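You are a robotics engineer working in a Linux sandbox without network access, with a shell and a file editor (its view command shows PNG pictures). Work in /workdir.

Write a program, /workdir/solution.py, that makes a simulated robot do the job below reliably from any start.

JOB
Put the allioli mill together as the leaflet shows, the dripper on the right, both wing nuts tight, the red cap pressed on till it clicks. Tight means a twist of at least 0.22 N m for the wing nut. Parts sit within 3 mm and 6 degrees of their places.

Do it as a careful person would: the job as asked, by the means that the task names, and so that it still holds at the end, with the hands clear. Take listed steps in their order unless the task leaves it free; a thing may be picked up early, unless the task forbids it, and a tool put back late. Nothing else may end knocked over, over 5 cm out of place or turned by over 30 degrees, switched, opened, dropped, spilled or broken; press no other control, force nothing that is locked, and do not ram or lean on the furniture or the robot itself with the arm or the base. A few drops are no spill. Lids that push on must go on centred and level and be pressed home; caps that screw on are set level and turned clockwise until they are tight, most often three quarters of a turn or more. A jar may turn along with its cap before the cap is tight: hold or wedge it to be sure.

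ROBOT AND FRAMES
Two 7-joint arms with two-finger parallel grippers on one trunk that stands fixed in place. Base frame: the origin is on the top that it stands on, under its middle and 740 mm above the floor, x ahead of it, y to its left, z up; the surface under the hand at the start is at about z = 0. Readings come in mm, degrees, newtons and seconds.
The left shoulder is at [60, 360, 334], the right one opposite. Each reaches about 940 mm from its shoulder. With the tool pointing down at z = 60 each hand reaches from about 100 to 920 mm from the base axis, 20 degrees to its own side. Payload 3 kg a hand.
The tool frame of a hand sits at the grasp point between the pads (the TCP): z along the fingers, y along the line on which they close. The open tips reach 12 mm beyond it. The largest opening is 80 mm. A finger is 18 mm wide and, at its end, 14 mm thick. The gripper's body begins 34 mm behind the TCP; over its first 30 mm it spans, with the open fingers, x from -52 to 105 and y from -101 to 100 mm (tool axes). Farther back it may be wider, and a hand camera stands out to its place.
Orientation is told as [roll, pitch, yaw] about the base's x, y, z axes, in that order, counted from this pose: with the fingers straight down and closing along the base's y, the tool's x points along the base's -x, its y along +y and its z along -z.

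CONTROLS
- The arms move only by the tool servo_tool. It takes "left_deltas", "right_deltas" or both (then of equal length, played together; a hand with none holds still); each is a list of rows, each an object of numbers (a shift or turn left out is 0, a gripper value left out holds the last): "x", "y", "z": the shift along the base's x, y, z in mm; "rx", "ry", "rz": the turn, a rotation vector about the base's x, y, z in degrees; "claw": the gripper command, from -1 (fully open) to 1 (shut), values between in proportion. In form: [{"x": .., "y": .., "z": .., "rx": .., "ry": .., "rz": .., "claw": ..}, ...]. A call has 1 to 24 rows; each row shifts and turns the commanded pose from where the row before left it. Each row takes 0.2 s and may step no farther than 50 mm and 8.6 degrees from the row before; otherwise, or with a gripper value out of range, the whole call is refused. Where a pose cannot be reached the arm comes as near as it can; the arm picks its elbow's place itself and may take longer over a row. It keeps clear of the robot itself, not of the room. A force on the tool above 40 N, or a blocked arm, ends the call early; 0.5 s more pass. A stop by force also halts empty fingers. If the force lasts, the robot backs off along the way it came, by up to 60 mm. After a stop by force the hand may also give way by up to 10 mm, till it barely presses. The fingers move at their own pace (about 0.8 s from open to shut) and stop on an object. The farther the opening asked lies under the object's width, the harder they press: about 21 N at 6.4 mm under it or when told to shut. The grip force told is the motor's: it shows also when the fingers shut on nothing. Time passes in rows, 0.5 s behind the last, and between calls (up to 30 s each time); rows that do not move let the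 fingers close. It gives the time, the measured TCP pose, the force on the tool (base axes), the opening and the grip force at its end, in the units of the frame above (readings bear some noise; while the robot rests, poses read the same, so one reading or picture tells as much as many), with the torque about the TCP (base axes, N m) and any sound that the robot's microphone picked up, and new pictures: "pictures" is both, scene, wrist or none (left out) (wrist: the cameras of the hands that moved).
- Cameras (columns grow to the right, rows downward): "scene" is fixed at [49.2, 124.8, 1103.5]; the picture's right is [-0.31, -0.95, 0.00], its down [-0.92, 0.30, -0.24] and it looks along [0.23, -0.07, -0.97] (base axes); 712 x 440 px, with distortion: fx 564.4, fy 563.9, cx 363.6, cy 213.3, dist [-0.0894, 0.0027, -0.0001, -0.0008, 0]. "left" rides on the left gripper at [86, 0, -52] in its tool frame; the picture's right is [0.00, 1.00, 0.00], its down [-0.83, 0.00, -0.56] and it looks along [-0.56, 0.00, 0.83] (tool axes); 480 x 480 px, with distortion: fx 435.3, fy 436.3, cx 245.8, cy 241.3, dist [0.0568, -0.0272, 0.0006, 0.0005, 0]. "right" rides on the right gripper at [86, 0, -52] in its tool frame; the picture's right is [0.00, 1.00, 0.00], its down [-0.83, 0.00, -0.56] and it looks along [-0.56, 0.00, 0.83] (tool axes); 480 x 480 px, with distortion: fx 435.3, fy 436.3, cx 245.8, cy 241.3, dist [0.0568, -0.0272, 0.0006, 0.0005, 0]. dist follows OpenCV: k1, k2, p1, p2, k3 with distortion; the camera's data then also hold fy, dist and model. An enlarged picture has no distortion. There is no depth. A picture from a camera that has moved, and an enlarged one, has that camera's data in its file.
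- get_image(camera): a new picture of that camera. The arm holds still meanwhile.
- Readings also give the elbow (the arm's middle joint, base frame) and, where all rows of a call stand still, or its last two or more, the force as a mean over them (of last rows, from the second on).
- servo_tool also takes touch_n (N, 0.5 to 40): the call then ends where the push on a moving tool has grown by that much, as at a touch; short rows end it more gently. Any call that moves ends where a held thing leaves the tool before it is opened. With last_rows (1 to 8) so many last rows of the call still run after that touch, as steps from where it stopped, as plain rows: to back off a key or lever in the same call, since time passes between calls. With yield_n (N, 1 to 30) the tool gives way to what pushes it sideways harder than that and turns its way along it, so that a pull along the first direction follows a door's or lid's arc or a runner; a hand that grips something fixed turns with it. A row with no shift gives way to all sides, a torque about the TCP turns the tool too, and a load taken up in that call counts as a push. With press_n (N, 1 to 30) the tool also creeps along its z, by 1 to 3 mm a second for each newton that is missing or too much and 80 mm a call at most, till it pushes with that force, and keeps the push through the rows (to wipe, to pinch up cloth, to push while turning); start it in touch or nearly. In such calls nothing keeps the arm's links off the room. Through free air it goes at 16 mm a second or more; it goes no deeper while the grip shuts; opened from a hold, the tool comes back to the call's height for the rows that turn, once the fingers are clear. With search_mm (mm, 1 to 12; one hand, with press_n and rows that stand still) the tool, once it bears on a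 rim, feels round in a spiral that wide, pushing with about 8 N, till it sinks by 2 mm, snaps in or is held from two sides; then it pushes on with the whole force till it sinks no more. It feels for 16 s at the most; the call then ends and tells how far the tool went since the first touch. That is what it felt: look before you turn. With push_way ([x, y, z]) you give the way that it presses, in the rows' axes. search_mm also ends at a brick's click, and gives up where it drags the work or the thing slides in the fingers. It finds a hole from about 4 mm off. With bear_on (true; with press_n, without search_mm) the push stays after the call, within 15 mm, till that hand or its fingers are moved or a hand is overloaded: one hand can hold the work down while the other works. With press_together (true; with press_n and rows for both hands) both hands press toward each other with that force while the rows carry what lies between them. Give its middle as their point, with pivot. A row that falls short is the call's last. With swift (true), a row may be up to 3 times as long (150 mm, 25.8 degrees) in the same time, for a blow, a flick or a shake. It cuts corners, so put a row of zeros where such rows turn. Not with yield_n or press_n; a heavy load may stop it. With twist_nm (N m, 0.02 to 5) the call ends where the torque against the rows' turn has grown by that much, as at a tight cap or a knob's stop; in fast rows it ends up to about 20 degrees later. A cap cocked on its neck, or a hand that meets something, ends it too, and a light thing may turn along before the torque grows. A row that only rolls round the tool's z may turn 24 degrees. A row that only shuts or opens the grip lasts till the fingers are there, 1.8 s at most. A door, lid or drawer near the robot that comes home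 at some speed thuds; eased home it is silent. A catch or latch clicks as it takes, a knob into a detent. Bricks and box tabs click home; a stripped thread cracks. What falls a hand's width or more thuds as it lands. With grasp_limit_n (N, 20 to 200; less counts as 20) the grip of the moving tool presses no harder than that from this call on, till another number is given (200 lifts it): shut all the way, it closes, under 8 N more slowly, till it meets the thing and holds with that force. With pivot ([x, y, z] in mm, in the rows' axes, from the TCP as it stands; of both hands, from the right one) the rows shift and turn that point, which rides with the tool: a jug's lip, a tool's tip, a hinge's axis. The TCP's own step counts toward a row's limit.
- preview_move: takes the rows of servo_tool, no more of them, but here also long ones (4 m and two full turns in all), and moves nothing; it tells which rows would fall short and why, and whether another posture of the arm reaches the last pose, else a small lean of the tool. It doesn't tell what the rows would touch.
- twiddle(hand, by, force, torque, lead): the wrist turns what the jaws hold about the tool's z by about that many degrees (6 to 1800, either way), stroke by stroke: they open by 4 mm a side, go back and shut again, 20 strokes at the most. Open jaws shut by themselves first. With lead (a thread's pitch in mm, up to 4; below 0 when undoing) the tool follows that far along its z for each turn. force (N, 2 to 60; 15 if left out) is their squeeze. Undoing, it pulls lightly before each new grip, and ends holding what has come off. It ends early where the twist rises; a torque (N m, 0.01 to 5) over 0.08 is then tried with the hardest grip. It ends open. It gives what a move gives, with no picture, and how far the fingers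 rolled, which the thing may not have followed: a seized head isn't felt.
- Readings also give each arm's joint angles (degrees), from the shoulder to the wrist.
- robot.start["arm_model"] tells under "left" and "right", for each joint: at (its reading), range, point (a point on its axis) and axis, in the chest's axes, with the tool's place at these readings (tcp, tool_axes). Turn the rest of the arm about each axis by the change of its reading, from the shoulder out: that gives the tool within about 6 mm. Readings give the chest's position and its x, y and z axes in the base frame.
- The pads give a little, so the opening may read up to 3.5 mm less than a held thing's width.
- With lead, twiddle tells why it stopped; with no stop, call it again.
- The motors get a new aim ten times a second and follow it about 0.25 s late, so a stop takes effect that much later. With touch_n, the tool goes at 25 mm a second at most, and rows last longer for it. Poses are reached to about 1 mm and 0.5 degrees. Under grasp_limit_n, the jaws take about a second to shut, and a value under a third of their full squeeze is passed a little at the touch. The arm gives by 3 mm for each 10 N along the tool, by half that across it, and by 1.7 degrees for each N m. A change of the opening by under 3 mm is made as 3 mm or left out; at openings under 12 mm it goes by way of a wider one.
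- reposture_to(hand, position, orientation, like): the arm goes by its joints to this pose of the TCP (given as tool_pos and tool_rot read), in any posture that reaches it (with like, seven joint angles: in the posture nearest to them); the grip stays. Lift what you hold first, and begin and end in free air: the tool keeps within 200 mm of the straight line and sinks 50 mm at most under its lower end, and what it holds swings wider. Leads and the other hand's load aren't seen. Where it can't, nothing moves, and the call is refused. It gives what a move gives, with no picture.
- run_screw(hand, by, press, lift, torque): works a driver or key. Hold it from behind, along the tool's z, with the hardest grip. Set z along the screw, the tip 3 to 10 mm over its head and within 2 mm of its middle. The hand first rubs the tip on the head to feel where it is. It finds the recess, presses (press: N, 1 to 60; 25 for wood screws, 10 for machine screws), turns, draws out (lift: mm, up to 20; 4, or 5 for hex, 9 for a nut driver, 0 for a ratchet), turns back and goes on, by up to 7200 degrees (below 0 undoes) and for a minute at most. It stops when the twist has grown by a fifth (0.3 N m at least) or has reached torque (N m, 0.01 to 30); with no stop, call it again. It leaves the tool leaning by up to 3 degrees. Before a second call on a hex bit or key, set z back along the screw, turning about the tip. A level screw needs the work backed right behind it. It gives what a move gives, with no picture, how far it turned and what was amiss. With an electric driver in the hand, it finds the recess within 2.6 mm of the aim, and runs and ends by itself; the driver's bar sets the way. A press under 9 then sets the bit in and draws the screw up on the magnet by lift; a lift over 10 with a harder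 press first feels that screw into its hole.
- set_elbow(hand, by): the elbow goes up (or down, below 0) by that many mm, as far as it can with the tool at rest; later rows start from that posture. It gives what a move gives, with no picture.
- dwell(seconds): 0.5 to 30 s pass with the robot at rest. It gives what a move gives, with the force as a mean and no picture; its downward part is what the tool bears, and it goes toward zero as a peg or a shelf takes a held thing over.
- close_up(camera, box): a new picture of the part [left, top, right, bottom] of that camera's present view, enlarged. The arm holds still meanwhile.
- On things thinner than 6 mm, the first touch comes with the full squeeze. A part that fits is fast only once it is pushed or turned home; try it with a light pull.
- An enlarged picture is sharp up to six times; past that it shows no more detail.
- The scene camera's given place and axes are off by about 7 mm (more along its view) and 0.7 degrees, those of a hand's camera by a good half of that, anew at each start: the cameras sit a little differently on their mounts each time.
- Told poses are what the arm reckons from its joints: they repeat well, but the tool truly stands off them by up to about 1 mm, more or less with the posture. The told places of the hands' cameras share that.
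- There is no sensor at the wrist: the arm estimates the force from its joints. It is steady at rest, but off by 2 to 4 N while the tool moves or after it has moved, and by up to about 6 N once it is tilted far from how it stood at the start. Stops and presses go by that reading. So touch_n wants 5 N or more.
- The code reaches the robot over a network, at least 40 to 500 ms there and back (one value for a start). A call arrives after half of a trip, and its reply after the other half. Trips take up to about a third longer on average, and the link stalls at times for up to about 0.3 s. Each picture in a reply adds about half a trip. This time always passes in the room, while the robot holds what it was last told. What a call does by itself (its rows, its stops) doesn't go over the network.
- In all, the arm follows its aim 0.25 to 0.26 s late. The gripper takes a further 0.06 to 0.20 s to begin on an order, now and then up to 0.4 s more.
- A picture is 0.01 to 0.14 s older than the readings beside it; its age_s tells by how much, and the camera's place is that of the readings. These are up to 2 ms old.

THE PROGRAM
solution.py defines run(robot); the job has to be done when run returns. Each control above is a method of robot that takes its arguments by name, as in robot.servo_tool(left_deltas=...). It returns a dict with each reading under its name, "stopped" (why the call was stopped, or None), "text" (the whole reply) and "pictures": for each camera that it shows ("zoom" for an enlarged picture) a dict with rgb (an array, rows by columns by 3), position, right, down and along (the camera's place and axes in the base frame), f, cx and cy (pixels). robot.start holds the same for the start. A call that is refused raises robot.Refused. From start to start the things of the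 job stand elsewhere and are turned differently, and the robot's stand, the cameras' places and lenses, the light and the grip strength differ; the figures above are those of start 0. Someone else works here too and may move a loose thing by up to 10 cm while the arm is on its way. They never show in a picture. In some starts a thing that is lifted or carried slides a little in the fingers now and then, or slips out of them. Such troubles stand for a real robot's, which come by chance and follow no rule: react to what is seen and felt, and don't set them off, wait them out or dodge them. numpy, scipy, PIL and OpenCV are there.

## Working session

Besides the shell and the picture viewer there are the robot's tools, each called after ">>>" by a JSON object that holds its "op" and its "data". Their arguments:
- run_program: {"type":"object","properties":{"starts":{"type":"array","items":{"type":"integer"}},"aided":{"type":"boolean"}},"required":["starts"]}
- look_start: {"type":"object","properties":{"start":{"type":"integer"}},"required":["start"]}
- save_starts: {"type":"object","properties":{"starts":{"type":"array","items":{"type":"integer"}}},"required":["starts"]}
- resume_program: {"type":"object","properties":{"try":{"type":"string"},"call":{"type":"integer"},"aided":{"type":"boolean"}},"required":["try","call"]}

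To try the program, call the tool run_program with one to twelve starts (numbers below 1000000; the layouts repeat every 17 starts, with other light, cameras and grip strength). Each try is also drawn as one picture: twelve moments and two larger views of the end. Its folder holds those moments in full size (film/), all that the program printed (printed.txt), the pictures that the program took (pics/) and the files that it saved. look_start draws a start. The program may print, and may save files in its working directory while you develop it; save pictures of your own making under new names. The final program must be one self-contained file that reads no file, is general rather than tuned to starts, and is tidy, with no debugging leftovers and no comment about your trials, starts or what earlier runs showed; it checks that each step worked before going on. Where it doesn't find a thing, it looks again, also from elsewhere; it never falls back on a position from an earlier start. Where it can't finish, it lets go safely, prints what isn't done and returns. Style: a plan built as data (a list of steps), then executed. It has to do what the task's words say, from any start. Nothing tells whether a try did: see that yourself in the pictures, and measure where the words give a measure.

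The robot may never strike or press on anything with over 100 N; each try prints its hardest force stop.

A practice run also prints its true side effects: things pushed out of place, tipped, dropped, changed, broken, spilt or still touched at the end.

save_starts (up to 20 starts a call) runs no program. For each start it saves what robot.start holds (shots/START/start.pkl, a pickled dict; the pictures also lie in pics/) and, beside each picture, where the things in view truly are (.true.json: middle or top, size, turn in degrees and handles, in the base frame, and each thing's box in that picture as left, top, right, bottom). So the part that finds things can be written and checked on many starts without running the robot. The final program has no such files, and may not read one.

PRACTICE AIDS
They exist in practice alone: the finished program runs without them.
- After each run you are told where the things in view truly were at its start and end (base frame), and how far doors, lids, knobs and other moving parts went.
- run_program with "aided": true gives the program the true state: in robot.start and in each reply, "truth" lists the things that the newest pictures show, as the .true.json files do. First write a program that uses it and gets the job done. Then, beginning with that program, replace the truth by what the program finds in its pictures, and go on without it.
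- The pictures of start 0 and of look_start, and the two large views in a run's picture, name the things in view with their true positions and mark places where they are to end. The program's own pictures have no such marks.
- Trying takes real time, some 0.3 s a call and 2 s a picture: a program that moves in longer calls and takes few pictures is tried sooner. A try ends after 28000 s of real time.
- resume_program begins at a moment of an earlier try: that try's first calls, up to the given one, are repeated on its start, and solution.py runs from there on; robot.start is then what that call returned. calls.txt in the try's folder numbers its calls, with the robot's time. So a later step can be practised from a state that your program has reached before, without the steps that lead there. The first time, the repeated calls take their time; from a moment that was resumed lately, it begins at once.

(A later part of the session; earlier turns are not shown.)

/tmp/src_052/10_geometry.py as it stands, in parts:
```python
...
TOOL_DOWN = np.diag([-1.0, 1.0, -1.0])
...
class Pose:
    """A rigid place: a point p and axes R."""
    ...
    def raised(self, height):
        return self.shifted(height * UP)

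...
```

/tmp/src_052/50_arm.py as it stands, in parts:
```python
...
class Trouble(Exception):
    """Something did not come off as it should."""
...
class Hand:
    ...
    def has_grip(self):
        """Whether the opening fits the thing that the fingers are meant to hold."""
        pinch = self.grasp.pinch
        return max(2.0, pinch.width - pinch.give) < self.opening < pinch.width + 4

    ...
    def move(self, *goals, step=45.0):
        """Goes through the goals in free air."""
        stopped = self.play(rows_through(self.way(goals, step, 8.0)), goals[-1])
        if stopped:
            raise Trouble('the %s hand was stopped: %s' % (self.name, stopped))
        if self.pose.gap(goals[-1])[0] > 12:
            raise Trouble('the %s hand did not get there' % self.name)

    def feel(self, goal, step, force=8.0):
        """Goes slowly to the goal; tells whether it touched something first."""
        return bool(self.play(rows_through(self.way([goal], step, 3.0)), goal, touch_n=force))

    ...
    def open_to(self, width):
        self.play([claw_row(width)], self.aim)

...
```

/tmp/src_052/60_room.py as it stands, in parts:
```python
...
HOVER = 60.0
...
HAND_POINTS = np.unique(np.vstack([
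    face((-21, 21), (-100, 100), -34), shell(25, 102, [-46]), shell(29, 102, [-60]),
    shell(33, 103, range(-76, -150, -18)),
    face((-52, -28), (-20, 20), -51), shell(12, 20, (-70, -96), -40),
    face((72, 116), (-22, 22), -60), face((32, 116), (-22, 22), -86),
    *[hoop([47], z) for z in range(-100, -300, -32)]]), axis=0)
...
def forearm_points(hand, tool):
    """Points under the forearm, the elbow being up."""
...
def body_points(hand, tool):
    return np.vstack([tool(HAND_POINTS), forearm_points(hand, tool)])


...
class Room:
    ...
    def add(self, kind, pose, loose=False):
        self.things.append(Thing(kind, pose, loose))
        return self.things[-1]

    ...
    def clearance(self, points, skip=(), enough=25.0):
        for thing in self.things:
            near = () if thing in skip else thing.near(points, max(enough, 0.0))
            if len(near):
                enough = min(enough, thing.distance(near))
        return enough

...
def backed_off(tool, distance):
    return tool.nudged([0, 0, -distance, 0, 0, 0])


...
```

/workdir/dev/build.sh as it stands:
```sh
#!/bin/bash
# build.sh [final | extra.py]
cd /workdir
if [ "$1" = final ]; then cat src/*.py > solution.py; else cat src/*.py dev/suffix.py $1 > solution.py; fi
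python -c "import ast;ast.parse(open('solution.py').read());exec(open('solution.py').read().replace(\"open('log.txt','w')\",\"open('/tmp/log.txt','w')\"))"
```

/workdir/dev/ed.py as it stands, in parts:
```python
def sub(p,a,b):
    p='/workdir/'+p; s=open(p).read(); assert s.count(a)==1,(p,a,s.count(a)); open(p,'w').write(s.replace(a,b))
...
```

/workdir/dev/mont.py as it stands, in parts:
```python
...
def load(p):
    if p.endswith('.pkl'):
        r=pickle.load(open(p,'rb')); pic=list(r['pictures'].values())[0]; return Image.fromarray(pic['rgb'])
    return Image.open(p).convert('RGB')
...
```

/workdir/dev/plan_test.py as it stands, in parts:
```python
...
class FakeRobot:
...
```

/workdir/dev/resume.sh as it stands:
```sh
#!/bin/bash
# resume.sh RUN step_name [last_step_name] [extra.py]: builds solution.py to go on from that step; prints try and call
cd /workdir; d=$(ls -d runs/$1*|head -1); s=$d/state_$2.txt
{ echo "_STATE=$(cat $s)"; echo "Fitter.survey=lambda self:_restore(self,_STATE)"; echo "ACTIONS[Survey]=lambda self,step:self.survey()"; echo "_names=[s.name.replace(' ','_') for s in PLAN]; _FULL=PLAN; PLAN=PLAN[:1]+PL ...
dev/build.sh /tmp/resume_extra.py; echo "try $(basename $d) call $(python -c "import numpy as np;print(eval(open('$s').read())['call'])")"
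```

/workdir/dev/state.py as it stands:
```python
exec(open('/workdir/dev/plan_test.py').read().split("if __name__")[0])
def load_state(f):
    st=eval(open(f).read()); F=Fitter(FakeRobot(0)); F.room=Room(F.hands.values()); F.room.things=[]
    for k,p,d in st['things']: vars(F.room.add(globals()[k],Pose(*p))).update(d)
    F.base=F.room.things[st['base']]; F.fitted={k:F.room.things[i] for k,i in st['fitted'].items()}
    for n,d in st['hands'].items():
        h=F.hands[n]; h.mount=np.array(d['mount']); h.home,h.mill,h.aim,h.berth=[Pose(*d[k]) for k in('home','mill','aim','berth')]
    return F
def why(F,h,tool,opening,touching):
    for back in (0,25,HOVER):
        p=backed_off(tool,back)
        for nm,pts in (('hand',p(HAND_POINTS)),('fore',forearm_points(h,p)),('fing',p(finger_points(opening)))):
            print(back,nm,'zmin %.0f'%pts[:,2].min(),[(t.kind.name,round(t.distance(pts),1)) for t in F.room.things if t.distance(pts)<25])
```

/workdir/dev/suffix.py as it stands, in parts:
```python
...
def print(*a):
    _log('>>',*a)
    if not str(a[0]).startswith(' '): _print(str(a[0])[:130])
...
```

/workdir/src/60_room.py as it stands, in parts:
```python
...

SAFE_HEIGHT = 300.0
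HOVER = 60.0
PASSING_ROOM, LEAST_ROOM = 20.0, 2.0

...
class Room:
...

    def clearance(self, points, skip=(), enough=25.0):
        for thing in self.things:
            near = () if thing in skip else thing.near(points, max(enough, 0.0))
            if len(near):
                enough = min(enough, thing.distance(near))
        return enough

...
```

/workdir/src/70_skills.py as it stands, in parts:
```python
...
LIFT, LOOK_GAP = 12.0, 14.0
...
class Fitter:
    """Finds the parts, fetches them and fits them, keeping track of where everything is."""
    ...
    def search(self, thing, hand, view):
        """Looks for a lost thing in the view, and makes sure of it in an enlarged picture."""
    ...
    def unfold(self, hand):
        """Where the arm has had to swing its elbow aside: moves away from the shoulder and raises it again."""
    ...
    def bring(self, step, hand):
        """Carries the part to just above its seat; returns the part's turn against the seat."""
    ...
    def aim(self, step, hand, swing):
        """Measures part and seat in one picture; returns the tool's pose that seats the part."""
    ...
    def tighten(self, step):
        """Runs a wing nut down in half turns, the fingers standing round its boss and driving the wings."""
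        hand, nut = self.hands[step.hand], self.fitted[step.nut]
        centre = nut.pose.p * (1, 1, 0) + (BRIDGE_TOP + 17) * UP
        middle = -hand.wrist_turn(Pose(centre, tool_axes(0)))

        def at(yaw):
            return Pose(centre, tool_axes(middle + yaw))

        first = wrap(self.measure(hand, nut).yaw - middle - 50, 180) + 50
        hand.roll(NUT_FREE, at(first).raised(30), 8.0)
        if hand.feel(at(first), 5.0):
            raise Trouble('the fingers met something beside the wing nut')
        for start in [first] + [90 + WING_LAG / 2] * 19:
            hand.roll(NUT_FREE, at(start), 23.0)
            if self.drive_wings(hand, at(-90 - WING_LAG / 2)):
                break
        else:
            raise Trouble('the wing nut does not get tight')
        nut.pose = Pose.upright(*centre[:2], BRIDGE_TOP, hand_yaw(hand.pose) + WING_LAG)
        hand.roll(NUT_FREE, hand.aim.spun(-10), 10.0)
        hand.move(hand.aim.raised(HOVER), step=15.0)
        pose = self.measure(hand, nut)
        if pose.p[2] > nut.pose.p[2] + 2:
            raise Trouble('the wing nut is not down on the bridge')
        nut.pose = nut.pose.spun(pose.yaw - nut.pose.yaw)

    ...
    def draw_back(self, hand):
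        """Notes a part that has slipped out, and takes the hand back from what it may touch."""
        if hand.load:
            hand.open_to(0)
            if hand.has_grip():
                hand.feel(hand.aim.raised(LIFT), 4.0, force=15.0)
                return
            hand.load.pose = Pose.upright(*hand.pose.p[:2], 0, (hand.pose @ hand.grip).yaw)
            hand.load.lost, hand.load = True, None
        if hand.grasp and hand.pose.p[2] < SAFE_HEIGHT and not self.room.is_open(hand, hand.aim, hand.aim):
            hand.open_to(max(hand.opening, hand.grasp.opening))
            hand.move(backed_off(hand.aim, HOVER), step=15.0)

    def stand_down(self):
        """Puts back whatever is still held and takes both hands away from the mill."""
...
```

View /tmp/top.png

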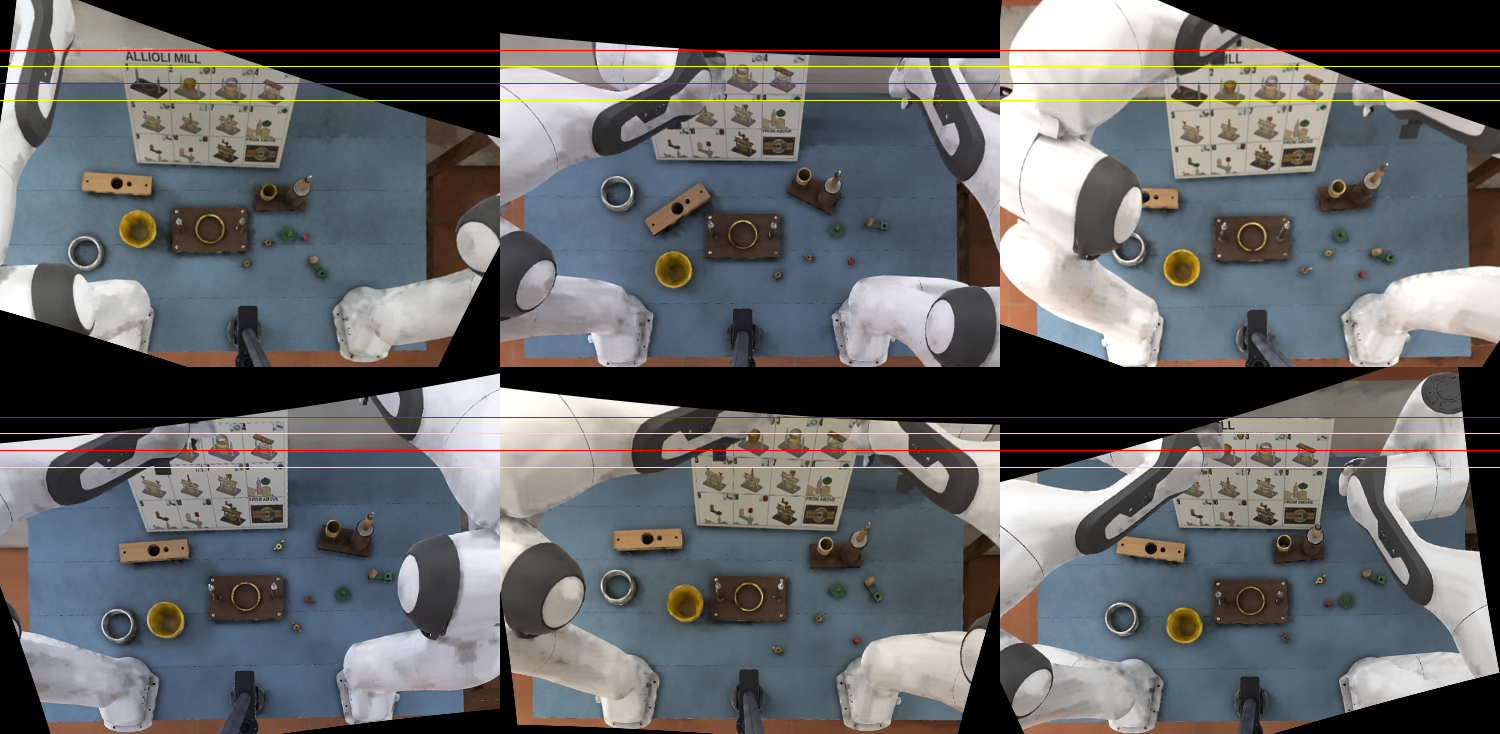

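```bash
cd /workdir; cat > /tmp/wall.py <<'E'
exec(open('/workdir/dev/state.py').read())
import re,glob
F=Fitter(FakeRobot(0))
def P(p,r): return Pose(p,Rotation.from_euler('xyz',r,degrees=True).as_matrix()@TOOL_DOWN)
h=F.hands['right']
for p,r in (([582.2,-372.5,50.6],[-0.3,42,-29.7]),([574.8,-368,42],[-0.3,41.9,-29.7])):
    t=P(p,r); print('hand',t(HAND_POINTS)[:,0].max(),'fore',forearm_points(h,t)[:,0].max())
out=[]
for d in sorted(glob.glob('runs/0[345]*')):
    try: L=open(d+'/log.txt').read().split('\n')
    except: continue
    best=(0,)
    for l in L:
        m=re.search(r'servo (l|r) \d+ (\{.*?\})? ?(\[[-\d., ]+\]) (\[[-\d., ]+\])',l)
        if m:
            t=P(eval(m[3]),eval(m[4])); hh=F.hands['left' if m[1]=='l' else 'right']
            b=body_points(hh,t); i=b[:,0].argmax()
            best=max(best,(round(b[i,0]),round(b[i,2]),m[1],m[3],m[4],l[:12]))
    out.append((best,d))
for b in sorted(out)[::-1][:14]: print(b)
print(np.percentile([b[0][0] for b in out if b[0][0]],[10,50,90]))
E
python /tmp/wall.py
```

```text
hand 790.784623098035 fore 725.3969303843903
hand 783.0948164374519 fore 717.8381084672542
((796, 182, 'r', '[530.2, -402.0, 51.9]', '[-0.2, 54.8, -0.1]', '[490   898] '), 'runs/041_start223')
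((795, 181, 'r', '[528.4, -399.7, 52.0]', '[0.4, 55.1, 0.4]', '[530  1071] '), 'runs/045_start240')
((794, 235, 'r', '[575.1, -374.8, 55.1]', '[-2.0, 44.6, -30.3]', '[429   765] '), 'runs/052_start257')
((794, 182, 'r', '[528.5, -399.1, 51.9]', '[-0.1, 54.8, 0.4]', '[460   815] '), 'runs/038_start206')
((768, 247, 'r', '[539.4, -410.1, 61.8]', '[0.0, 42.3, -9.6]', '[399  1056] '), 'runs/047_start240')
((768, 246, 'r', '[539.0, -411.5, 61.1]', '[0.3, 42.3, -9.7]', '[399  1055] '), 'runs/049_start240')
((767, 246, 'r', '[537.9, -408.3, 61.9]', '[0.2, 42.4, -9.4]', '[532  1045] '), 'runs/044_start240')
((760, 257, 'r', '[546.3, -377.3, 68.1]', '[1.8, 42.3, 29.1]', '[303   641] '), 'runs/052_start254')
((759, 259, 'r', '[542.9, -391.2, 63.6]', '[0.3, 40.4, -18.4]', '[488   808] '), 'runs/052_start256')
((757, 247, 'r', '[526.6, -400.3, 62.4]', '[0.2, 42.2, -0.2]', '[227   354] '), 'runs/037_start127')
((755, 251, 'r', '[527.2, -359.6, 64.6]', '[-1.8, 42.1, -13.6]', '[265   559] '), 'runs/044_start243')
((751, 248, 'r', '[520.4, -401.2, 62.4]', '[-0.1, 42.0, -0.1]', '[392   662] '), 'runs/034_start127')
((747, 268, 'r', '[540.9, -379.2, 97.1]', '[35.4, 35.5, 90.5]', '[412   887] '), 'runs/048_start240')
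((731, 270, 'r', '[519.3, -421.2, 78.6]', '[1.0, 42.0, -25.4]', '[315   613] '), 'runs/042_start225')
[584.  662.  749.4]
```

```bash
cd /workdir; cat runs/0{38,41,44,52}_*/log.txt | grep ">> " | grep ": " | sed -e 's/.*>> //; s/stopped in row [0-9]* //; s/(left hand)//; s/(right hand)//' | cut -c1-110 | sort | uniq -c | sort -rn | head -40; for f in shots/*/pics/000_scene.true.json; do python - "$f" <<'E'
import json,sys
print([ (t['centre'],t['yaw']) for t in json.load(open(sys.argv[1]))['things'] if 'leaflet' in t['name']],end=' ')
E
done
```

```text
     18 dripper: the dripper is out of reach
      9 crank: the right hand was stopped: : the held thing left the tool; the commanded pose is now the measured one
      9 crank: the crank does not go into its place
      8 crank: the right hand was stopped: : the arm was blocked (hand on something outside); the commanded pose is no
      7 crank: the crank cannot be taken upright
      3 right wing nut: the left hand was stopped: : the held thing left the tool; the commanded pose is now the measu
      3 left wing nut: the right hand was stopped: : the held thing left the tool; the commanded pose is now the measu
      3 Not done: crank, red cap, crank to the left
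      2 the right hand was stopped: : the arm was blocked (hand on something outside); the commanded pose is now the m
      2 right wing nut: the wing nut is not between the fingers
      2 red cap: the right hand was stopped: : the held thing left the tool; the commanded pose is now the measured on
      2 dripper: the right hand was stopped: : the held thing left the tool; the commanded pose is now the measured on
      2 Not done: dripper, dripper lid, crank, red cap, crank to the left
      1 right wing nut: the right hand was stopped: : the held thing left the tool; the commanded pose is now the meas
      1 right wing nut: the fingers met something beside the wing nut
      1 red cap: the red cap is out of reach
      1 left wing nut: the wing nut is not where it was
      1 left wing nut: the left hand was stopped: : the held thing left the tool; the commanded pose is now the measur
      1 crank: the right hand was stopped: : the force on the tool passed its limit at 40 N (the readings are from aft
      1 crank: the right hand was stopped: : the arm was blocked; the commanded pose is now the measured one
      1 crank: the right hand did not get there
      1 crank: the fingers met something beside the crank
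      1 bridge: the left hand was stopped: : the held thing left the tool; the commanded pose is now the measured one
      1 bridge: the bridge is not seen in the hand
      1 beater: the right hand was stopped: : the held thing left the tool; the commanded pose is now the measured one
[([588.0, 101.0, 133.0], -92.0)] [([625.0, 46.0, 133.0], -90.0)] [([590.0, -54.0, 133.0], -88.0)] [([599.0, 171.0, 133.0], -84.0)] [([607.0, 83.0, 133.0], -91.0)] [([573.0, -47.0, 133.0], -90.0)] [([588.0, 59.0, 133.0], -89.0)] [([605.0, -108.0, 133.0], -95.0)] [([626.0, 51.0, 133.0], -89.0)] [([590.0, 20.0, 133.0], -88.0)] [([602.0, 84.0, 133.0], -89.0)] [([610.0, -56.0, 133.0], -92.0)] [([619.0, 2.0, 133.0], -91.0)] [([593.0, -42.0, 133.0], -86.0)] [([613.0, -35.0, 133.0], -90.0)] [([612.0, 41.0, 133.0], -94.0)] [([585.0, -91.0, 133.0], -82.0)] 
```

```bash
cd /workdir; for d in runs/0{38,41,44,52}_*; do grep -B3 ">> crank: the right hand was stopped: .*left the tool" $d/log.txt | grep servo | tail -4 | sed "s|^|$(basename $d) |" | cut -c1-165; done
```

```text
038_start211 [348   697]     servo r 24  [383.9, -386.4, 246.1] [-0.3, 0.3, 87.0] F [1.2, -1.3, 0.1] Mz 0.06 op 0.0 [5, -34, -11, 165, -8, 49, -85] STOP heard: thud 
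038_start211 [362   735]     servo r 1  [303.9, -337.1, 16.5] [-0.1, 30.0, 32.9] F [1.3, 0.5, 0.2] Mz 0.12 op 17.7   
038_start211 [363   736]     servo r 3  [303.8, -336.5, 28.3] [0.0, 30.0, 33.0] F [0.5, 0.4, -2.6] Mz -0.02 op 17.7   
038_start211 [365   740]     servo r 15  [386.9, -391.0, 108.2] [3.6, 29.8, -17.1] F [0.3, 0.1, -1.1] Mz 0.04 op 0.0 [-15, 5, 6, 149, 9, 55, 2] STOP stopped in row 1
041_start221 [351   609]     servo r 1  [402.3, -301.1, 14.4] [-0.1, 0.1, 6.8] F [2.3, 0.0, 1.9] Mz 0.17 op 37.6   
041_start221 [352   610]     servo r 1  [402.3, -301.1, 14.4] [-0.1, 0.1, 6.8] F [2.3, 0.0, 2.1] Mz 0.18 op 21.5   
041_start221 [353   611]     servo r 3  [401.9, -300.7, 26.0] [-0.1, 0.1, 6.8] F [1.9, 2.1, -0.5] Mz -0.1 op 0.0  STOP stopped in row 3 (right hand): the held thing 
041_start223 [385   641]     servo r 1  [249.9, -364.9, 30.3] [0.2, 42.1, 30.3] F [1.2, 0.2, 2.8] Mz -0.01 op 18.1   
041_start223 [386   642]     servo r 3  [249.5, -364.9, 41.9] [0.3, 42.1, 30.3] F [0.7, -0.7, -0.2] Mz 0.01 op 18.1   
041_start223 [388   646]     servo r 19  [439.4, -398.4, 121.9] [-0.1, 42.3, -31.3] F [-4.4, 0.1, 2.7] Mz -0.13 op 0.0 [5, 18, -17, 131, 18, 75, 7] STOP stopped in r
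041_start232 [355   616]     servo r 1  [190.0, -175.0, 30.1] [-0.4, 30.0, 74.9] F [0.3, -1.0, 0.8] Mz 0.16 op 18.2   
041_start232 [356   617]     servo r 3  [190.1, -175.3, 42.1] [-0.4, 30.0, 74.8] F [0.4, -0.8, -1.3] Mz -0.09 op 18.2   
041_start232 [358   620]     servo r 21  [259.7, -208.0, 101.7] [0.1, 30.4, 49.7] F [-0.4, -0.8, -1.7] Mz 0.14 op 0.0 [15, -4, 26, 162, -4, 51, -6] STOP stopped in r
044_start240 [428   760]     servo r 24  [448.5, -327.1, 246.3] [-0.2, 0.1, 3.5] F [0.3, 0.2, 1.4] Mz -0.11 op 0.0 [5, -20, 0, 154, 0, 46, 2] STOP heard: thud | stop
044_start240 [2841  7469]     servo r 1  [406.6, -148.2, 38.7] [0.0, 0.2, -0.7] F [1.2, -1.1, 1.8] Mz -0.34 op 13.5   
044_start240 [2842  7470]     servo r 4 {'touch_n': 15.0} [406.8, -148.3, 51.1] [0.0, 0.1, -0.7] F [0.3, -0.8, 0.6] Mz -0.41 op 13.5   
044_start240 [2844  7476]     servo r 24  [406.1, -148.2, 135.8] [0.1, 0.1, -0.7] F [0.3, -0.1, 0.4] Mz -0.23 op 0.0 [10, -1, 21, 155, 2, 26, 31] STOP stopped in row
052_start255 [505  1136]     servo r 1  [399.2, -301.0, 13.7] [-0.1, 0.0, -22.3] F [1.1, 1.4, 1.7] Mz 0.0 op 21.7   
052_start255 [506  1138]     servo r 3  [399.1, -300.7, 26.3] [-0.1, 0.0, -22.3] F [0.4, 0.1, -0.9] Mz -0.12 op 21.7   
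052_start255 [508  1140]     servo r 24  [399.5, -300.4, 112.8] [-0.1, -0.1, -22.3] F [1.3, -0.6, 0.9] Mz 0.05 op 0.0 [-8, -5, 19, 166, 5, 19, 29] STOP stopped in ro
052_start259 [432   734]     servo r 1  [479.6, -402.0, 14.2] [-0.2, -0.3, -23.1] F [-0.5, -0.3, 0.5] Mz -0.14 op 21.6   
052_start259 [433   735]     servo r 3  [479.7, -402.0, 25.9] [-0.2, -0.3, -23.1] F [-0.4, -0.3, -0.6] Mz -0.3 op 21.6   
052_start259 [435   737]     servo r 24  [479.4, -401.8, 132.9] [-0.2, -0.4, -23.1] F [-0.7, 0.7, -0.2] Mz -0.16 op 0.0 [-2, 1, -3, 153, -1, 26, 18] STOP stopped in 
```

```bash
cd /workdir; cat dev/ed.py; python dev/plan_test.py > /tmp/plan_before.txt 2>&1 &
cd /workdir; sleep 1; wait; cat /tmp/plan_before.txt
```

```text
def sub(p,a,b):
    p='/workdir/'+p; s=open(p).read(); assert s.count(a)==1,(p,a,s.count(a)); open(p,'w').write(s.replace(a,b))
def between(p,a,b,new):
    p='/workdir/'+p; s=open(p).read(); i=s.index(a); j=s.index(b,i) if b else len(s); open(p,'w').write(s[:i]+new+s[j:])
G,S,P,V,A,R,K,L='src/10_geometry.py src/20_solids.py src/30_parts.py src/40_vision.py src/50_arm.py src/60_room.py src/70_skills.py src/80_plan.py'.split()
0 ring:l0/42(1.6 r13) lid:r0/0(1.4 r22) cran:*r1/30(3.0 r21) cap:*r0/15(2.4 r25)
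1 mort:l0/30(1.4 r12) nut:*l0/0(3.7 r25) nut:*r3/15(3.9 r8)<early *r2/15(2.7 r24)> lid:*l0/0(4.5 r19) cran:*r1/15(2.6 r20) cap:*r0/42(3.5 r21)
2 mort:l0/30(1.4 r12) nut:*r3/30(3.4 r19) nut:*l0/15(3.7 r24) lid:*r0/30(3.6 r11) cran:*r1/42(3.2 r20) cap:*r0/55(5.9 r5)
3 mort:l0/30(1.4 r12) ring:l0/42(2.1 r13) brid:l3/-20(1.7 r11) nut:*l3/15(4.1 r25) lid:*r0/30(2.8 r25) cran:*r1/-10(3.2 r15) cap:*r0/42(3.2 r19)<early *r0/15(2.4 r19)>
4 nut:*r3/30(4.3 r9)<early *r3/30(3.3 r24)> nut:*l0/0(3.8 r22) lid:*r0/15(2.7 r17) cran:*r1/15(3.6 r8) cap:*r0/55(6.6 r5)
5 ring:l0/42(1.6 r13) nut:r0/0(5.3 r22)<early *r0/15(2.4 r22)> lid:*r0/30(2.8 r24) cran:*r1/-10(2.5 r21) cap:*r0/30(2.8 r25)
6 nut:*l3/15(4.1 r21) nut:*l3/15(5.4 r8)<early *r3/15(3.9 r24)> lid:*l0/-20(4.9 r22) cran:*r1/42(3.3 r20) cap:*r0/55(7.1 r5)
7 nut:*r3/30(4.2 r9)<early *r3/30(3.3 r25)> nut:r2/0(2.9 r6) lid:r0/0(2.3 r5)<early r0/0(0.3 r18)> cap:*l0/-20(5.0 r19)
8 ring:l0/42(1.6 r13) nut:*l0/0(3.9 r17) cran:*r1/30(3.7 r11) cap:*r0/30(3.3 r14)
9 nut:*l0/15(4.1 r13)<early *r0/30(3.3 r13)> nut:*l0/0(3.6 r23) lid:*r0/15(4.2 r10) cran:*l1/30(5.9 r18) cap:*r0/42(3.8 r11)
10 nut:*l2/-20(3.9 r20) nut:*r3/30(3.3 r20) lid:*l0/0(3.5 r24) cran:*r1/42(3.3 r20)
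11 ring:l0/42(1.6 r13) brid:l3/-20(1.7 r11) nut:*r3/30(4.0 r12)<early *r1/30(3.0 r22)> lid:r0/0(2.1 r25) cran:*r1/30(2.9 r21) cap:*r0/15(2.4 r25)
12 ring:l0/30(1.4 r20) nut:*l3/0(4.2 r25)<early *r0/30(3.7 r13)> nut:*l1/-10(4.9 r13)<early *l3/15(4.3 r23)> lid:*r0/30(3.9 r7) cap:*l0/-20(4.2 r25)<early *r0/42(3.2 r20)>
13 nut:*r0/15(6.1 r3)<early *r0/30(3.5 r12)> lid:*r0/30(3.3 r14) cran:*r1/42(3.2 r20) cap:*r0/-20(2.8 r17)
14 brid:l1/-20(1.4 r12) nut:*r0/15(2.5 r21)<early r1/0(0.3 r21)> lid:*r0/15(2.4 r25) cran:*r1/30(2.9 r21)
15 nut:*r1/30(4.3 r7) lid:*l0/0(3.7 r22) cran:*r1/55(3.9 r17) cap:*r0/-10(3.1 r16)
16 nut:*l0/0(3.6 r20) lid:*r0/15(3.0 r14) cap:*r0/30(3.3 r15)
```

```bash
cd /workdir; cat > /tmp/e.py <<'E'
exec(open('/workdir/dev/ed.py').read())
sub(R,"""SAFE_HEIGHT = 300.0
""","""SAFE_HEIGHT = 300.0
FAR_EDGE = 745.0  # the arms stay short of this x, for a wall stands behind the table
""")
sub(R,"""    def clearance(self, points, skip=(), enough=25.0):
""","""    def clearance(self, points, skip=(), enough=25.0):
        enough = min(enough, FAR_EDGE - points[:, 0].max())
""")
sub(K,'''        """Notes a part that has slipped out, and takes the hand back from what it may touch."""
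        if hand.load:
            hand.open_to(0)
            if hand.has_grip():
                hand.feel(hand.aim.raised(LIFT), 4.0, force=15.0)
                return
''','''        """Lifts the hand from what it may touch. A part that has slipped out is noted as lost; one that is still
        held may have slid, and is to be put down and taken afresh if it can stand."""
        if hand.load:
            hand.open_to(0)
            if hand.has_grip():
                if hand.load.kind.sunk < 0:
                    hand.grasp = hand.grasp._replace(pinch=hand.grasp.pinch._replace(leans=()))
                hand.feel(hand.aim.raised(LIFT), 4.0, force=15.0)
                return
''')
sub(K,"""            hand.move(backed_off(hand.aim, HOVER), step=15.0)

    def stand_down""","""            hand.move(hand.aim.raised(HOVER), step=15.0)

    def stand_down""")
E
python /tmp/e.py; dev/build.sh; head -20 dev/lib.py; python dev/plan_test.py > /tmp/plan_after.txt 2>&1; diff /tmp/plan_before.txt /tmp/plan_after.txt && echo same; cat /tmp/chain.py | head -60
```

```text
import glob, pickle, time, sys
for _f in sorted(glob.glob('/workdir/src/*.py')): exec(compile(open(_f).read(),_f,'exec'))
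def loadview(f, mount=np.zeros(6), hand=None):
    r=pickle.load(open(f,'rb')); k,pic=list(r['pictures'].items())[0]; hand=hand or k; st=r['state']
    tool=Pose(st[hand+'_tool_pos'],Rotation.from_euler('xyz',st[hand+'_tool_rot'],degrees=True).as_matrix()@TOOL_DOWN)
    v=View(pic,mount,finger_places(tool,st[hand+'_opening'])); v.truth=r.get('truth'); v.tool=tool
    return v
def overlay(view, items, scale=2, crop=None, blockers=()):
    im=cv2.resize(view.rgb.astype(np.uint8),None,fx=scale,fy=scale,interpolation=cv2.INTER_CUBIC)
    for shape,pose,*rest in items:
        s=Sight(view,shape,lambda c:view.camera.inverse()@pose,blockers,rest[0] if rest else -1); _,px,_=s.trace(None)
        for u in px: cv2.circle(im,tuple(np.round(((u+0.5)*scale-0.5)*4).astype(int)),4,(255,0,255),-1,cv2.LINE_AA,2)
    return np.ascontiguousarray(im[::-1,::-1])
def sheet(ims,cols=3,size=480,out='/tmp/m.png'):
    rows=(len(ims)+cols-1)//cols; W=np.zeros((rows*size,min(cols,len(ims))*size,3),np.uint8)
    for j,im in enumerate(ims):
        s=size/max(im.shape[:2]); im=cv2.resize(np.ascontiguousarray(im),None,fx=s,fy=s,interpolation=cv2.INTER_AREA)[:size,:size]
        W[(j//cols)*size:(j//cols)*size+im.shape[0],(j%cols)*size:(j%cols)*size+im.shape[1]]=im
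    cv2.imwrite(out,W[...,::-1])
TRUE={'small yellow mortar':MORTAR,'splash ring':RING,'mill bridge':BRIDGE,'amber oil dripper':DRIPPER,'dripper lid':LID,'beater':BEATER,'green crank':CRANK,'wing nut':NUT,'red hub cap':CAP,'allioli mill leaflet':LEAFLET,'beater holder':HOLDER}
same
import sys
exec(open('/workdir/dev/state.py').read())
F=load_state('/workdir/runs/050_start206/state_dripper_lid.txt')
h=F.hands['right']
for part in (NUT,LID,CAP,CRANK,DRIPPER,BEATER):
  for att in part.falls.attitudes:
    for pi,lean in ((0,-20),(0,-35),(1,42),(1,55)):
        k=lying(part,*att); t=F.room.add(k,Pose.upright(484,-399,0,-116 if pi==0 else 0),loose=True)
        p=k.pinches[pi]; g=Grasp(t,h,p,list(p.yaws)[0],lean); tool=g.tool
        room=F.room.hand_room(h,tool,g.opening,[t])
        if room<LEAST_ROOM: F.room.things.remove(t); continue
        h.load,h.grasp,h.grip=t,g,tool.inverse()@t.pose; h.pose=h.aim=tool.raised(12)
        F.turn_up(h)
        sp=[] if serves(h.grasp,h) else list(islice(F.free_spots(h,h),1))
        print(part.name,att,lean,'room %.1f'%room,'->',t.kind.lying and t.kind.lying[2:],h.grasp.lean,'direct' if serves(h.grasp,h) else [(round(c,1),np.round(q.p).tolist()) for c,q in sp],'low %.1f'%h.grip.local(HAND_POINTS)[:,2].min(),'fing %.1f'%h.grip.local(finger_points(g.opening))[:,2].min(),flush=True)
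        h.load=None; F.room.things.remove(t)
```

```bash
cd /workdir; timeout 550 python /tmp/chain.py 2>&1 | cut -c1-120
```

```text
wing nut (90, 72) -20 room 11.5 -> (28, 72) 42 [(np.float64(0.3), [481.0, -400.0, 0.0])] low 23.2 fing 5.2
wing nut (90, 90) -20 room 11.5 -> (28, 90) 42 [(np.float64(0.3), [481.0, -400.0, 0.0])] low 23.2 fing 5.2
wing nut (90, 108) -20 room 11.5 -> (28, 108) 42 [(np.float64(0.3), [481.0, -400.0, 0.0])] low 23.2 fing 5.2
wing nut (125, 90) -20 room 11.5 -> (90, 90) 15 [(np.float64(0.4), [521.0, -400.0, 0.0])] low 44.7 fing 3.4
wing nut (180, 90) -20 room 11.5 -> (125, 90) 35 [(np.float64(3.5), [521.0, -375.0, 7.0])] low 22.8 fing -4.2
dripper lid (140, 0) -20 room 11.5 -> (78, 0) 42 [(np.float64(3.5), [521.0, -375.0, 0.0])] low 24.0 fing 6.0
dripper lid (180, 0) -20 room 11.5 -> (140, 0) 20 [(np.float64(0.9), [521.0, -400.0, 1.0])] low 40.7 fing 1.5
red cap (90, 0) -20 room 11.5 -> (28, 0) 42 [(np.float64(0.3), [481.0, -400.0, 1.0])] low 19.7 fing 1.7
red cap (180, 0) -20 room 11.5 -> (118, 0) 42 [(np.float64(3.5), [521.0, -375.0, 3.0])] low 17.4 fing -0.6
crank (90, 90) -20 room 11.5 -> (28, 90) 42 [(np.float64(1.1), [521.0, -350.0, 0.0])] low 35.6 fing 17.5
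crank (90, -90) -20 room 11.5 -> (28, -90) 42 [(np.float64(0.8), [521.0, -350.0, 0.0])] low 35.6 fing 17.5
crank (153, 0) -20 room 5.2 -> (91, 0) 42 [(np.float64(1.6), [521.0, -350.0, 0.0])] low 16.7 fing 25.7
dripper (66, 0) -20 room 6.8 -> None 46 direct low 49.0 fing 36.2
dripper (66, 0) -35 room 5.2 -> None 31 direct low 67.9 fing 36.1
dripper (90, 0) -20 room 11.5 -> None 70 direct low 19.6 fing 38.4
dripper (90, 0) -35 room 2.6 -> None 55 direct low 37.7 fing 36.7
beater (80, 90) -20 room 11.5 -> None 60 direct low 105.5 fing 111.2
beater (80, 90) -35 room 6.5 -> None 45 direct low 124.3 fing 110.2
beater (103, 90) -20 room 11.5 -> None 83 direct low 78.8 fing 113.8
```

```bash
cd /workdir; dev/resume.sh 052_start257 crank crank_to_the_left; sed -n '/>> crank$/,$p' runs/052_start259*/log.txt | grep -E ">>|approach|fit f.*CRANK" | head -40 | cut -c1-170
```

```text
try 052_start257 call 390
[398   691] >> crank
[402   696]   fit f156 CRANK p [308.2, -388.4, 0.0] yaw -142.7 tilt 0.0 d [0.0, 0.2, 0.0] [0.0, 0.0, 0.3] sup 0.79
[405   701]  approach ('crank', 'right', None, 'pinch', 1, 0, 19, [-49.0, 0.0], 'yaw', 0, 'lean', 15, 'open', 35, 'room 8.1 strain 0.00') 3.0s
[406   701]   fit f158 CRANK p [307.6, -387.4, 0.0] yaw -143.0 tilt 0.0 d [-0.2, -1.1, 0.0] [0.0, 0.0, -0.3] sup 0.83
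[409   705]   fit f159 CRANK p [307.8, -386.9, 0.0] yaw -143.4 tilt 0.0 d [-0.5, -0.2, 0.0] [0.0, 0.0, -0.4] sup 0.83
[421   721]   fit f160 CRANK p [480.1, -402.9, 0.0] yaw 156.2 tilt 0.0 d [-1.7, 1.6, 0.0] [0.0, 0.0, -0.5] sup 0.90
[424   726]  approach ('crank', 'right', None, 'pinch', 0, 180, 22, [0.0, 0.0], 'yaw', -24, 'lean', 0, 'open', 38, 'room 20.2 strain 0.00') 2.4s
[425   726]   fit f162 CRANK p [479.6, -401.8, 0.0] yaw 156.1 tilt 0.0 d [0.9, -0.8, 0.0] [0.0, 0.0, -0.1] sup 0.92
[428   730]   fit f163 CRANK p [479.3, -402.2, 0.0] yaw 157.0 tilt 0.0 d [0.1, 0.5, 0.0] [0.0, 0.0, 0.9] sup 0.86
[435   737] >> crank: the right hand was stopped: stopped in row 5 (right hand): the held thing left the tool; the commanded pose is now the measured one
[444   779]  approach ('crank', 'right', None, 'pinch', 1, 75, 19, [-49.0, 0.0], 'yaw', 75, 'lean', 0, 'open', 35, 'room 22.0 strain 0.00') 8.2s
[445   779]   fit f167 CRANK p [448.4, -390.0, 0.0] yaw 160.1 tilt 0.0 d [1.0, -1.3, 0.0] [0.0, 0.0, -0.1] sup 0.89
[448   783]   fit f168 CRANK p [448.3, -390.1, 0.0] yaw 160.4 tilt 0.0 d [0.1, 0.2, 0.0] [0.0, 0.0, 0.3] sup 0.79
[463   801]   fit f169 CRANK p [479.2, -401.9, 0.0] yaw 160.0 tilt 0.0 d [-0.5, 1.1, 0.0] [0.0, 0.0, -0.4] sup 0.93
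[466   805]  approach ('crank', 'right', None, 'pinch', 0, 180, 22, [0.0, 0.0], 'yaw', -20, 'lean', 0, 'open', 38, 'room 20.2 strain 0.00') 2.1s
[467   805]   fit f171 CRANK p [479.4, -401.6, 0.0] yaw 160.4 tilt 0.0 d [-0.1, -0.3, 0.0] [0.0, 0.0, 0.4] sup 0.85
[470   809]   fit f172 CRANK p [479.0, -400.8, 0.0] yaw 160.2 tilt 0.0 d [0.7, -0.6, 0.0] [0.0, 0.0, -0.2] sup 0.85
[480   820]   fit f173 CRANK p [298.3, 0.2, 212.6] yaw -89.9 tilt 8.7 d [2.3, 0.9, -1.6] [0.0, 8.8, 0.2] sup 0.72
[480   820]   fit f174 CRANK p [298.3, 5.1, 209.7] yaw -89.9 tilt 7.8 d [7.1, 0.9, -4.5] [0.2, 7.9, 0.2] sup 0.87
[480   820]   fit f175 CRANK p [298.2, 5.1, 209.6] yaw -89.8 tilt 7.7 d [0.1, 0.2, -0.1] [0.1, -0.1, 0.0] sup 0.70
[489   831]   fit f179 CRANK p [299.1, 0.6, 213.8] yaw -89.2 tilt 1.6 d [0.3, 0.2, -0.6] [0.3, 1.9, 0.1] sup 0.67
[489   831]   fit f180 CRANK p [299.0, 4.0, 212.8] yaw -89.1 tilt 1.2 d [3.7, 0.2, -1.6] [-0.0, -0.7, 0.2] sup 0.80
[489   831]   fit f181 CRANK p [298.9, 5.2, 212.2] yaw -89.4 tilt 0.9 d [1.2, 0.1, -0.6] [0.2, 0.3, -0.2] sup 0.66
[496   854]   fit f185 CRANK p [297.0, -2.0, 210.1] yaw -90.1 tilt 0.5 d [1.0, -0.0, -0.6] [-0.2, -0.4, -0.2] sup 0.63
[496   854]   fit f186 CRANK p [297.0, 3.0, 208.5] yaw -90.1 tilt 3.5 d [6.0, -0.1, -2.2] [-0.2, -3.4, -0.2] sup 0.80
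[496   854]   fit f187 CRANK p [297.0, 2.6, 208.6] yaw -90.1 tilt 3.3 d [-0.3, 0.1, 0.1] [-0.0, 0.2, -0.0] sup 0.64
[501   878] >> crank: the crank does not go into its place
[507   881]   fit f191 CRANK p [298.7, -0.8, 214.2] yaw -89.1 tilt 0.2 d [0.4, -0.1, -0.4] [-0.1, -0.3, 0.1] sup 0.65
[507   881]   fit f192 CRANK p [298.5, 3.4, 212.9] yaw -89.2 tilt 2.8 d [4.5, 0.0, -1.7] [-0.1, -2.9, 0.0] sup 0.75
[507   881]   fit f193 CRANK p [298.5, 3.0, 212.9] yaw -89.3 tilt 2.7 d [-0.4, 0.0, 0.1] [0.1, 0.1, -0.1] sup 0.65
[514   904]   fit f197 CRANK p [300.5, 2.0, 210.9] yaw -89.2 tilt 0.4 d [0.2, 0.0, 0.1] [-0.4, -0.3, -0.0] sup 0.68
[514   904]   fit f198 CRANK p [300.4, 6.0, 209.5] yaw -89.4 tilt 2.6 d [4.3, 0.1, -1.3] [-0.1, -2.5, -0.2] sup 0.77
[514   904]   fit f199 CRANK p [300.3, 5.9, 209.6] yaw -89.4 tilt 2.6 d [-0.1, 0.1, 0.0] [0.2, -0.1, -0.0] sup 0.66
[521   928]   fit f203 CRANK p [300.1, 4.0, 211.1] yaw -89.3 tilt 1.8 d [2.0, 0.1, -0.4] [0.3, -1.8, -0.0] sup 0.68
[521   928]   fit f204 CRANK p [300.1, 5.8, 210.5] yaw -89.4 tilt 2.3 d [3.8, 0.1, -1.1] [0.2, -2.3, -0.1] sup 0.76
[521   928]   fit f205 CRANK p [300.0, 5.8, 210.4] yaw -89.5 tilt 2.4 d [0.1, 0.1, -0.0] [0.2, -0.1, -0.0] sup 0.68
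[528   953] >> crank: the crank does not go into its place
[534   956]   fit f209 CRANK p [298.7, -0.3, 214.6] yaw -89.8 tilt 0.2 d [1.0, 0.1, -0.5] [0.2, 0.0, -0.2] sup 0.66
[534   956]   fit f210 CRANK p [298.7, 1.4, 213.8] yaw -89.8 tilt 0.7 d [2.7, 0.1, -1.2] [0.1, -0.8, -0.1] sup 0.77
[534   956]   fit f211 CRANK p [298.7, 0.4, 214.2] yaw -89.8 tilt 0.1 d [-0.9, 0.0, 0.4] [0.1, 0.6, -0.0] sup 0.67
```

>>> {"op": "resume_program", "data": {"try": "052_start257", "call": 390}}

```text
start 257: the program ran to its end; ended at 861 s after 106 calls; force stops 0; side effects: none; picture: runs/053_start257/film.png
truly, at the start (base frame, mm): small yellow mortar middle [203.0, 206.0, 31.0], turned -86.0 degrees; splash ring middle [277.0, 366.0, 13.0], turned -86.0 degrees; mill bridge middle [423.0, 317.0, 21.0], turned -93.0 degrees; amber oil dripper middle [417.0, -235.0, 47.0], turned -87.0 degrees; dripper lid middle [306.0, -265.0, 12.0], turned -96.0 degrees; beater middle [422.0, -320.0, 97.0], turned -87.0 degrees; green crank middle [242.0, -388.0, 20.0], turned -106.0 degrees; wing nut middle [252.0, -227.0, 11.0], turned -80.0 degrees; wing nut middle [202.0, -157.0, 11.0], turned -77.0 degrees; red hub cap middle [188.0, -327.0, 9.0], turned -84.0 degrees; allioli mill leaflet middle [590.0, 20.0, 133.0], turned -88.0 degrees; beater holder middle [419.0, -280.0, 49.0], turned -87.0 degrees; bridge rest middle [423.0, 317.0, 7.0], turned -93.0 degrees
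truly, at the end (base frame, mm): small yellow mortar middle [299.0, 0.0, 49.0], turned -87.0 degrees; splash ring middle [300.0, 0.0, 86.0], turned -148.0 degrees; mill bridge middle [299.0, 0.0, 113.0], turned -90.0 degrees; amber oil dripper middle [300.0, -35.0, 129.0], turned -56.0 degrees; dripper lid middle [300.0, -35.0, 164.0], turned -21.0 degrees; beater middle [300.0, 0.0, 119.0], turned -90.0 degrees; green crank middle [300.0, 24.0, 200.0], turned -90.0 degrees; wing nut middle [300.0, -85.0, 131.0], turned 139.0 degrees; wing nut middle [300.0, 85.0, 131.0], turned -10.0 degrees; red hub cap middle [300.0, 0.0, 200.0], turned -174.0 degrees
The mill is put together.
```

```bash
cd /workdir; grep -E "approach|>>|servo r .*(touch|op 35)" runs/053*/log.txt | head -24 | cut -c1-170; dev/resume.sh 052_start259 crank crank_to_the_left
```

```text
[  0     0] >> finding the parts
[390     0] >> crank
[397   729]  approach ('crank', 'right', None, 'pinch', 1, 30, 19, [-49.0, 0.0], 'yaw', 30, 'lean', 42, 'open', 35, 'room 20.2 strain 0.00') 2.9s
[399   731]     servo r 4 {'touch_n': 8.0} [271.6, -349.9, 60.0] [0.1, 42.1, 30.0] F [1.1, 0.8, -0.5] Mz -0.03 op 34.6   
[400   734]     servo r 9 {'touch_n': 8.0} [248.6, -364.0, 30.7] [0.1, 42.1, 30.1] F [1.5, 0.3, -0.6] Mz -0.17 op 34.6 [5, 13, 2, 164, -22, 45, -1]  
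[409   746]     servo r 8 {'touch_n': 6.0} [526.6, -413.1, 30.1] [-0.3, 41.6, -60.4] F [-0.3, -0.9, 0.2] Mz -0.28 op 18.2   
[410   747]     servo r 1  [526.6, -413.0, 30.1] [-0.3, 41.6, -60.4] F [-0.2, -0.7, -0.5] Mz -0.28 op 35.0   
[411   748]     servo r 2  [530.9, -421.5, 40.7] [-0.3, 41.6, -60.4] F [-1.6, 0.2, -1.4] Mz -0.27 op 35.0   
[412   750]     servo r 2  [546.2, -447.2, 74.3] [-0.4, 41.6, -60.3] F [-1.3, 0.9, -1.9] Mz -0.25 op 35.0   
[414   753]     servo r 12  [378.5, -299.4, 410.2] [-0.1, 34.1, 0.3] F [1.0, 0.5, -2.9] Mz -0.14 op 35.0 [4, -19, 3, 126, 5, 108, 7]  
[419   759]  approach ('crank', 'right', None, 'pinch', 0, 180, 22, [0.0, 0.0], 'yaw', -15, 'lean', 0, 'open', 38, 'room 16.1 strain 0.00') 2.8s
[421   760]     servo r 4 {'touch_n': 8.0} [479.4, -400.9, 53.4] [-0.1, 0.3, -14.8] F [1.7, 0.9, -0.6] Mz -0.2 op 38.3   
[422   762]     servo r 8 {'touch_n': 8.0} [479.5, -400.7, 13.5] [0.0, 0.0, -15.2] F [0.0, 0.7, -0.2] Mz -0.05 op 38.3   
[437   782]     servo r 14 {'touch_n': 6.0} [299.6, 0.3, 193.4] [-0.1, -0.3, 89.8] F [0.3, -0.9, 1.1] Mz 0.01 op 21.4 [39, -7, 18, 149, 4, 37, -36] STOP stopped in row 14
[441   785] >> red cap
[448   795]  approach ('red cap', 'right', None, 'pinch', 0, 30, 18, [0.0, 0.0], 'yaw', 30, 'lean', 55, 'open', np.float64(32.0), 'room 4.6 strain 0.00') 3.5s
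[450   797]     servo r 5 {'touch_n': 8.0} [216.1, -310.9, 41.0] [-0.2, 55.0, 29.8] F [2.9, -1.3, 0.5] Mz -0.17 op 31.7   
[451   800]     servo r 9 {'touch_n': 8.0} [186.3, -326.4, 17.4] [-0.2, 55.0, 29.8] F [1.7, -0.6, 1.2] Mz -0.25 op 31.7 [16, 22, 4, 162, -11, 51, 3]  
[458   812]     servo r 7 {'touch_n': 6.0} [479.6, -399.0, 17.4] [-0.1, 54.8, -59.9] F [-1.7, 0.0, 1.5] Mz -0.21 op 16.8   
[468   826]  approach ('red cap', 'right', None, 'pinch', 0, 90, 18, [0.0, 0.0], 'yaw', 90, 'lean', 0, 'open', np.float64(32.0), 'room 21.6 strain 0.00') 2.3s
[470   828]     servo r 4 {'touch_n': 8.0} [479.4, -399.9, 53.7] [0.0, 0.1, 89.9] F [0.8, 0.9, -0.4] Mz -0.16 op 31.7   
[471   830]     servo r 8 {'touch_n': 8.0} [478.9, -399.7, 13.7] [0.0, 0.1, 90.0] F [0.8, 0.4, -1.6] Mz -0.21 op 31.7   
[486   848]     servo r 8 {'touch_n': 6.0} [299.5, 0.6, 206.7] [-0.1, 0.1, 89.2] F [0.6, 1.4, -0.2] Mz 0.05 op 17.2  STOP stopped in row 8 (right hand): touch
[491   854] >> crank to the left
try 052_start259 call 398
```

>>> {"op": "resume_program", "data": {"try": "052_start259", "call": 398}}

```text
start 259: the program ran to its end; ended at 1164 s after 231 calls; force stops 0; side effects: none; picture: runs/054_start259/film.png
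truly, at the start (base frame, mm): small yellow mortar middle [269.0, 182.0, 31.0], turned -86.0 degrees; splash ring middle [331.0, 390.0, 13.0], turned -57.0 degrees; mill bridge middle [468.0, 299.0, 21.0], turned -87.0 degrees; amber oil dripper middle [430.0, -215.0, 47.0], turned -88.0 degrees; dripper lid middle [326.0, -267.0, 12.0], turned -105.0 degrees; beater middle [433.0, -300.0, 97.0], turned -88.0 degrees; green crank middle [328.0, -372.0, 20.0], turned -143.0 degrees; wing nut middle [146.0, -89.0, 11.0], turned -108.0 degrees; wing nut middle [242.0, -211.0, 11.0], turned -37.0 degrees; red hub cap middle [176.0, -325.0, 9.0], turned -98.0 degrees; allioli mill leaflet middle [610.0, -56.0, 133.0], turned -92.0 degrees; beater holder middle [431.0, -260.0, 49.0], turned -88.0 degrees; bridge rest middle [468.0, 299.0, 7.0], turned -87.0 degrees
truly, at the end (base frame, mm): small yellow mortar middle [300.0, 0.0, 49.0], turned -86.0 degrees; splash ring middle [300.0, 0.0, 86.0], turned -119.0 degrees; mill bridge middle [300.0, 0.0, 113.0], turned -90.0 degrees; amber oil dripper middle [301.0, -36.0, 129.0], turned -58.0 degrees; dripper lid middle [301.0, -36.0, 164.0], turned -133.0 degrees; beater middle [301.0, 0.0, 119.0], turned -89.0 degrees; green crank middle [300.0, 24.0, 200.0], turned -89.0 degrees; wing nut middle [300.0, -85.0, 131.0], turned -30.0 degrees; wing nut middle [300.0, 85.0, 131.0], turned -90.0 degrees; red hub cap middle [301.0, 0.0, 200.0], turned -113.0 degrees
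crank: the right hand was stopped: stopped in row 5 (right hand): the held thing left the tool; the commanded pose is now the meas
crank: the right hand was stopped: stopped in row 11 (right hand): the held thing left the tool; the commanded pose is now the mea
The mill is put together.
```

```bash
cd /workdir; cat > /tmp/f1.py <<'E'
_ins=Fitter.insert; _did=set()
def _i(self,step,hand):
    if step.name not in _did:
        _did.add(step.name); self.unfold(hand); self.aim(step,hand,self.bring(step,hand)); raise Trouble('TEST refusal')
    _ins(self,step,hand)
Fitter.insert=_i
E
dev/build.sh /tmp/f1.py
```

```text
(no output)
```

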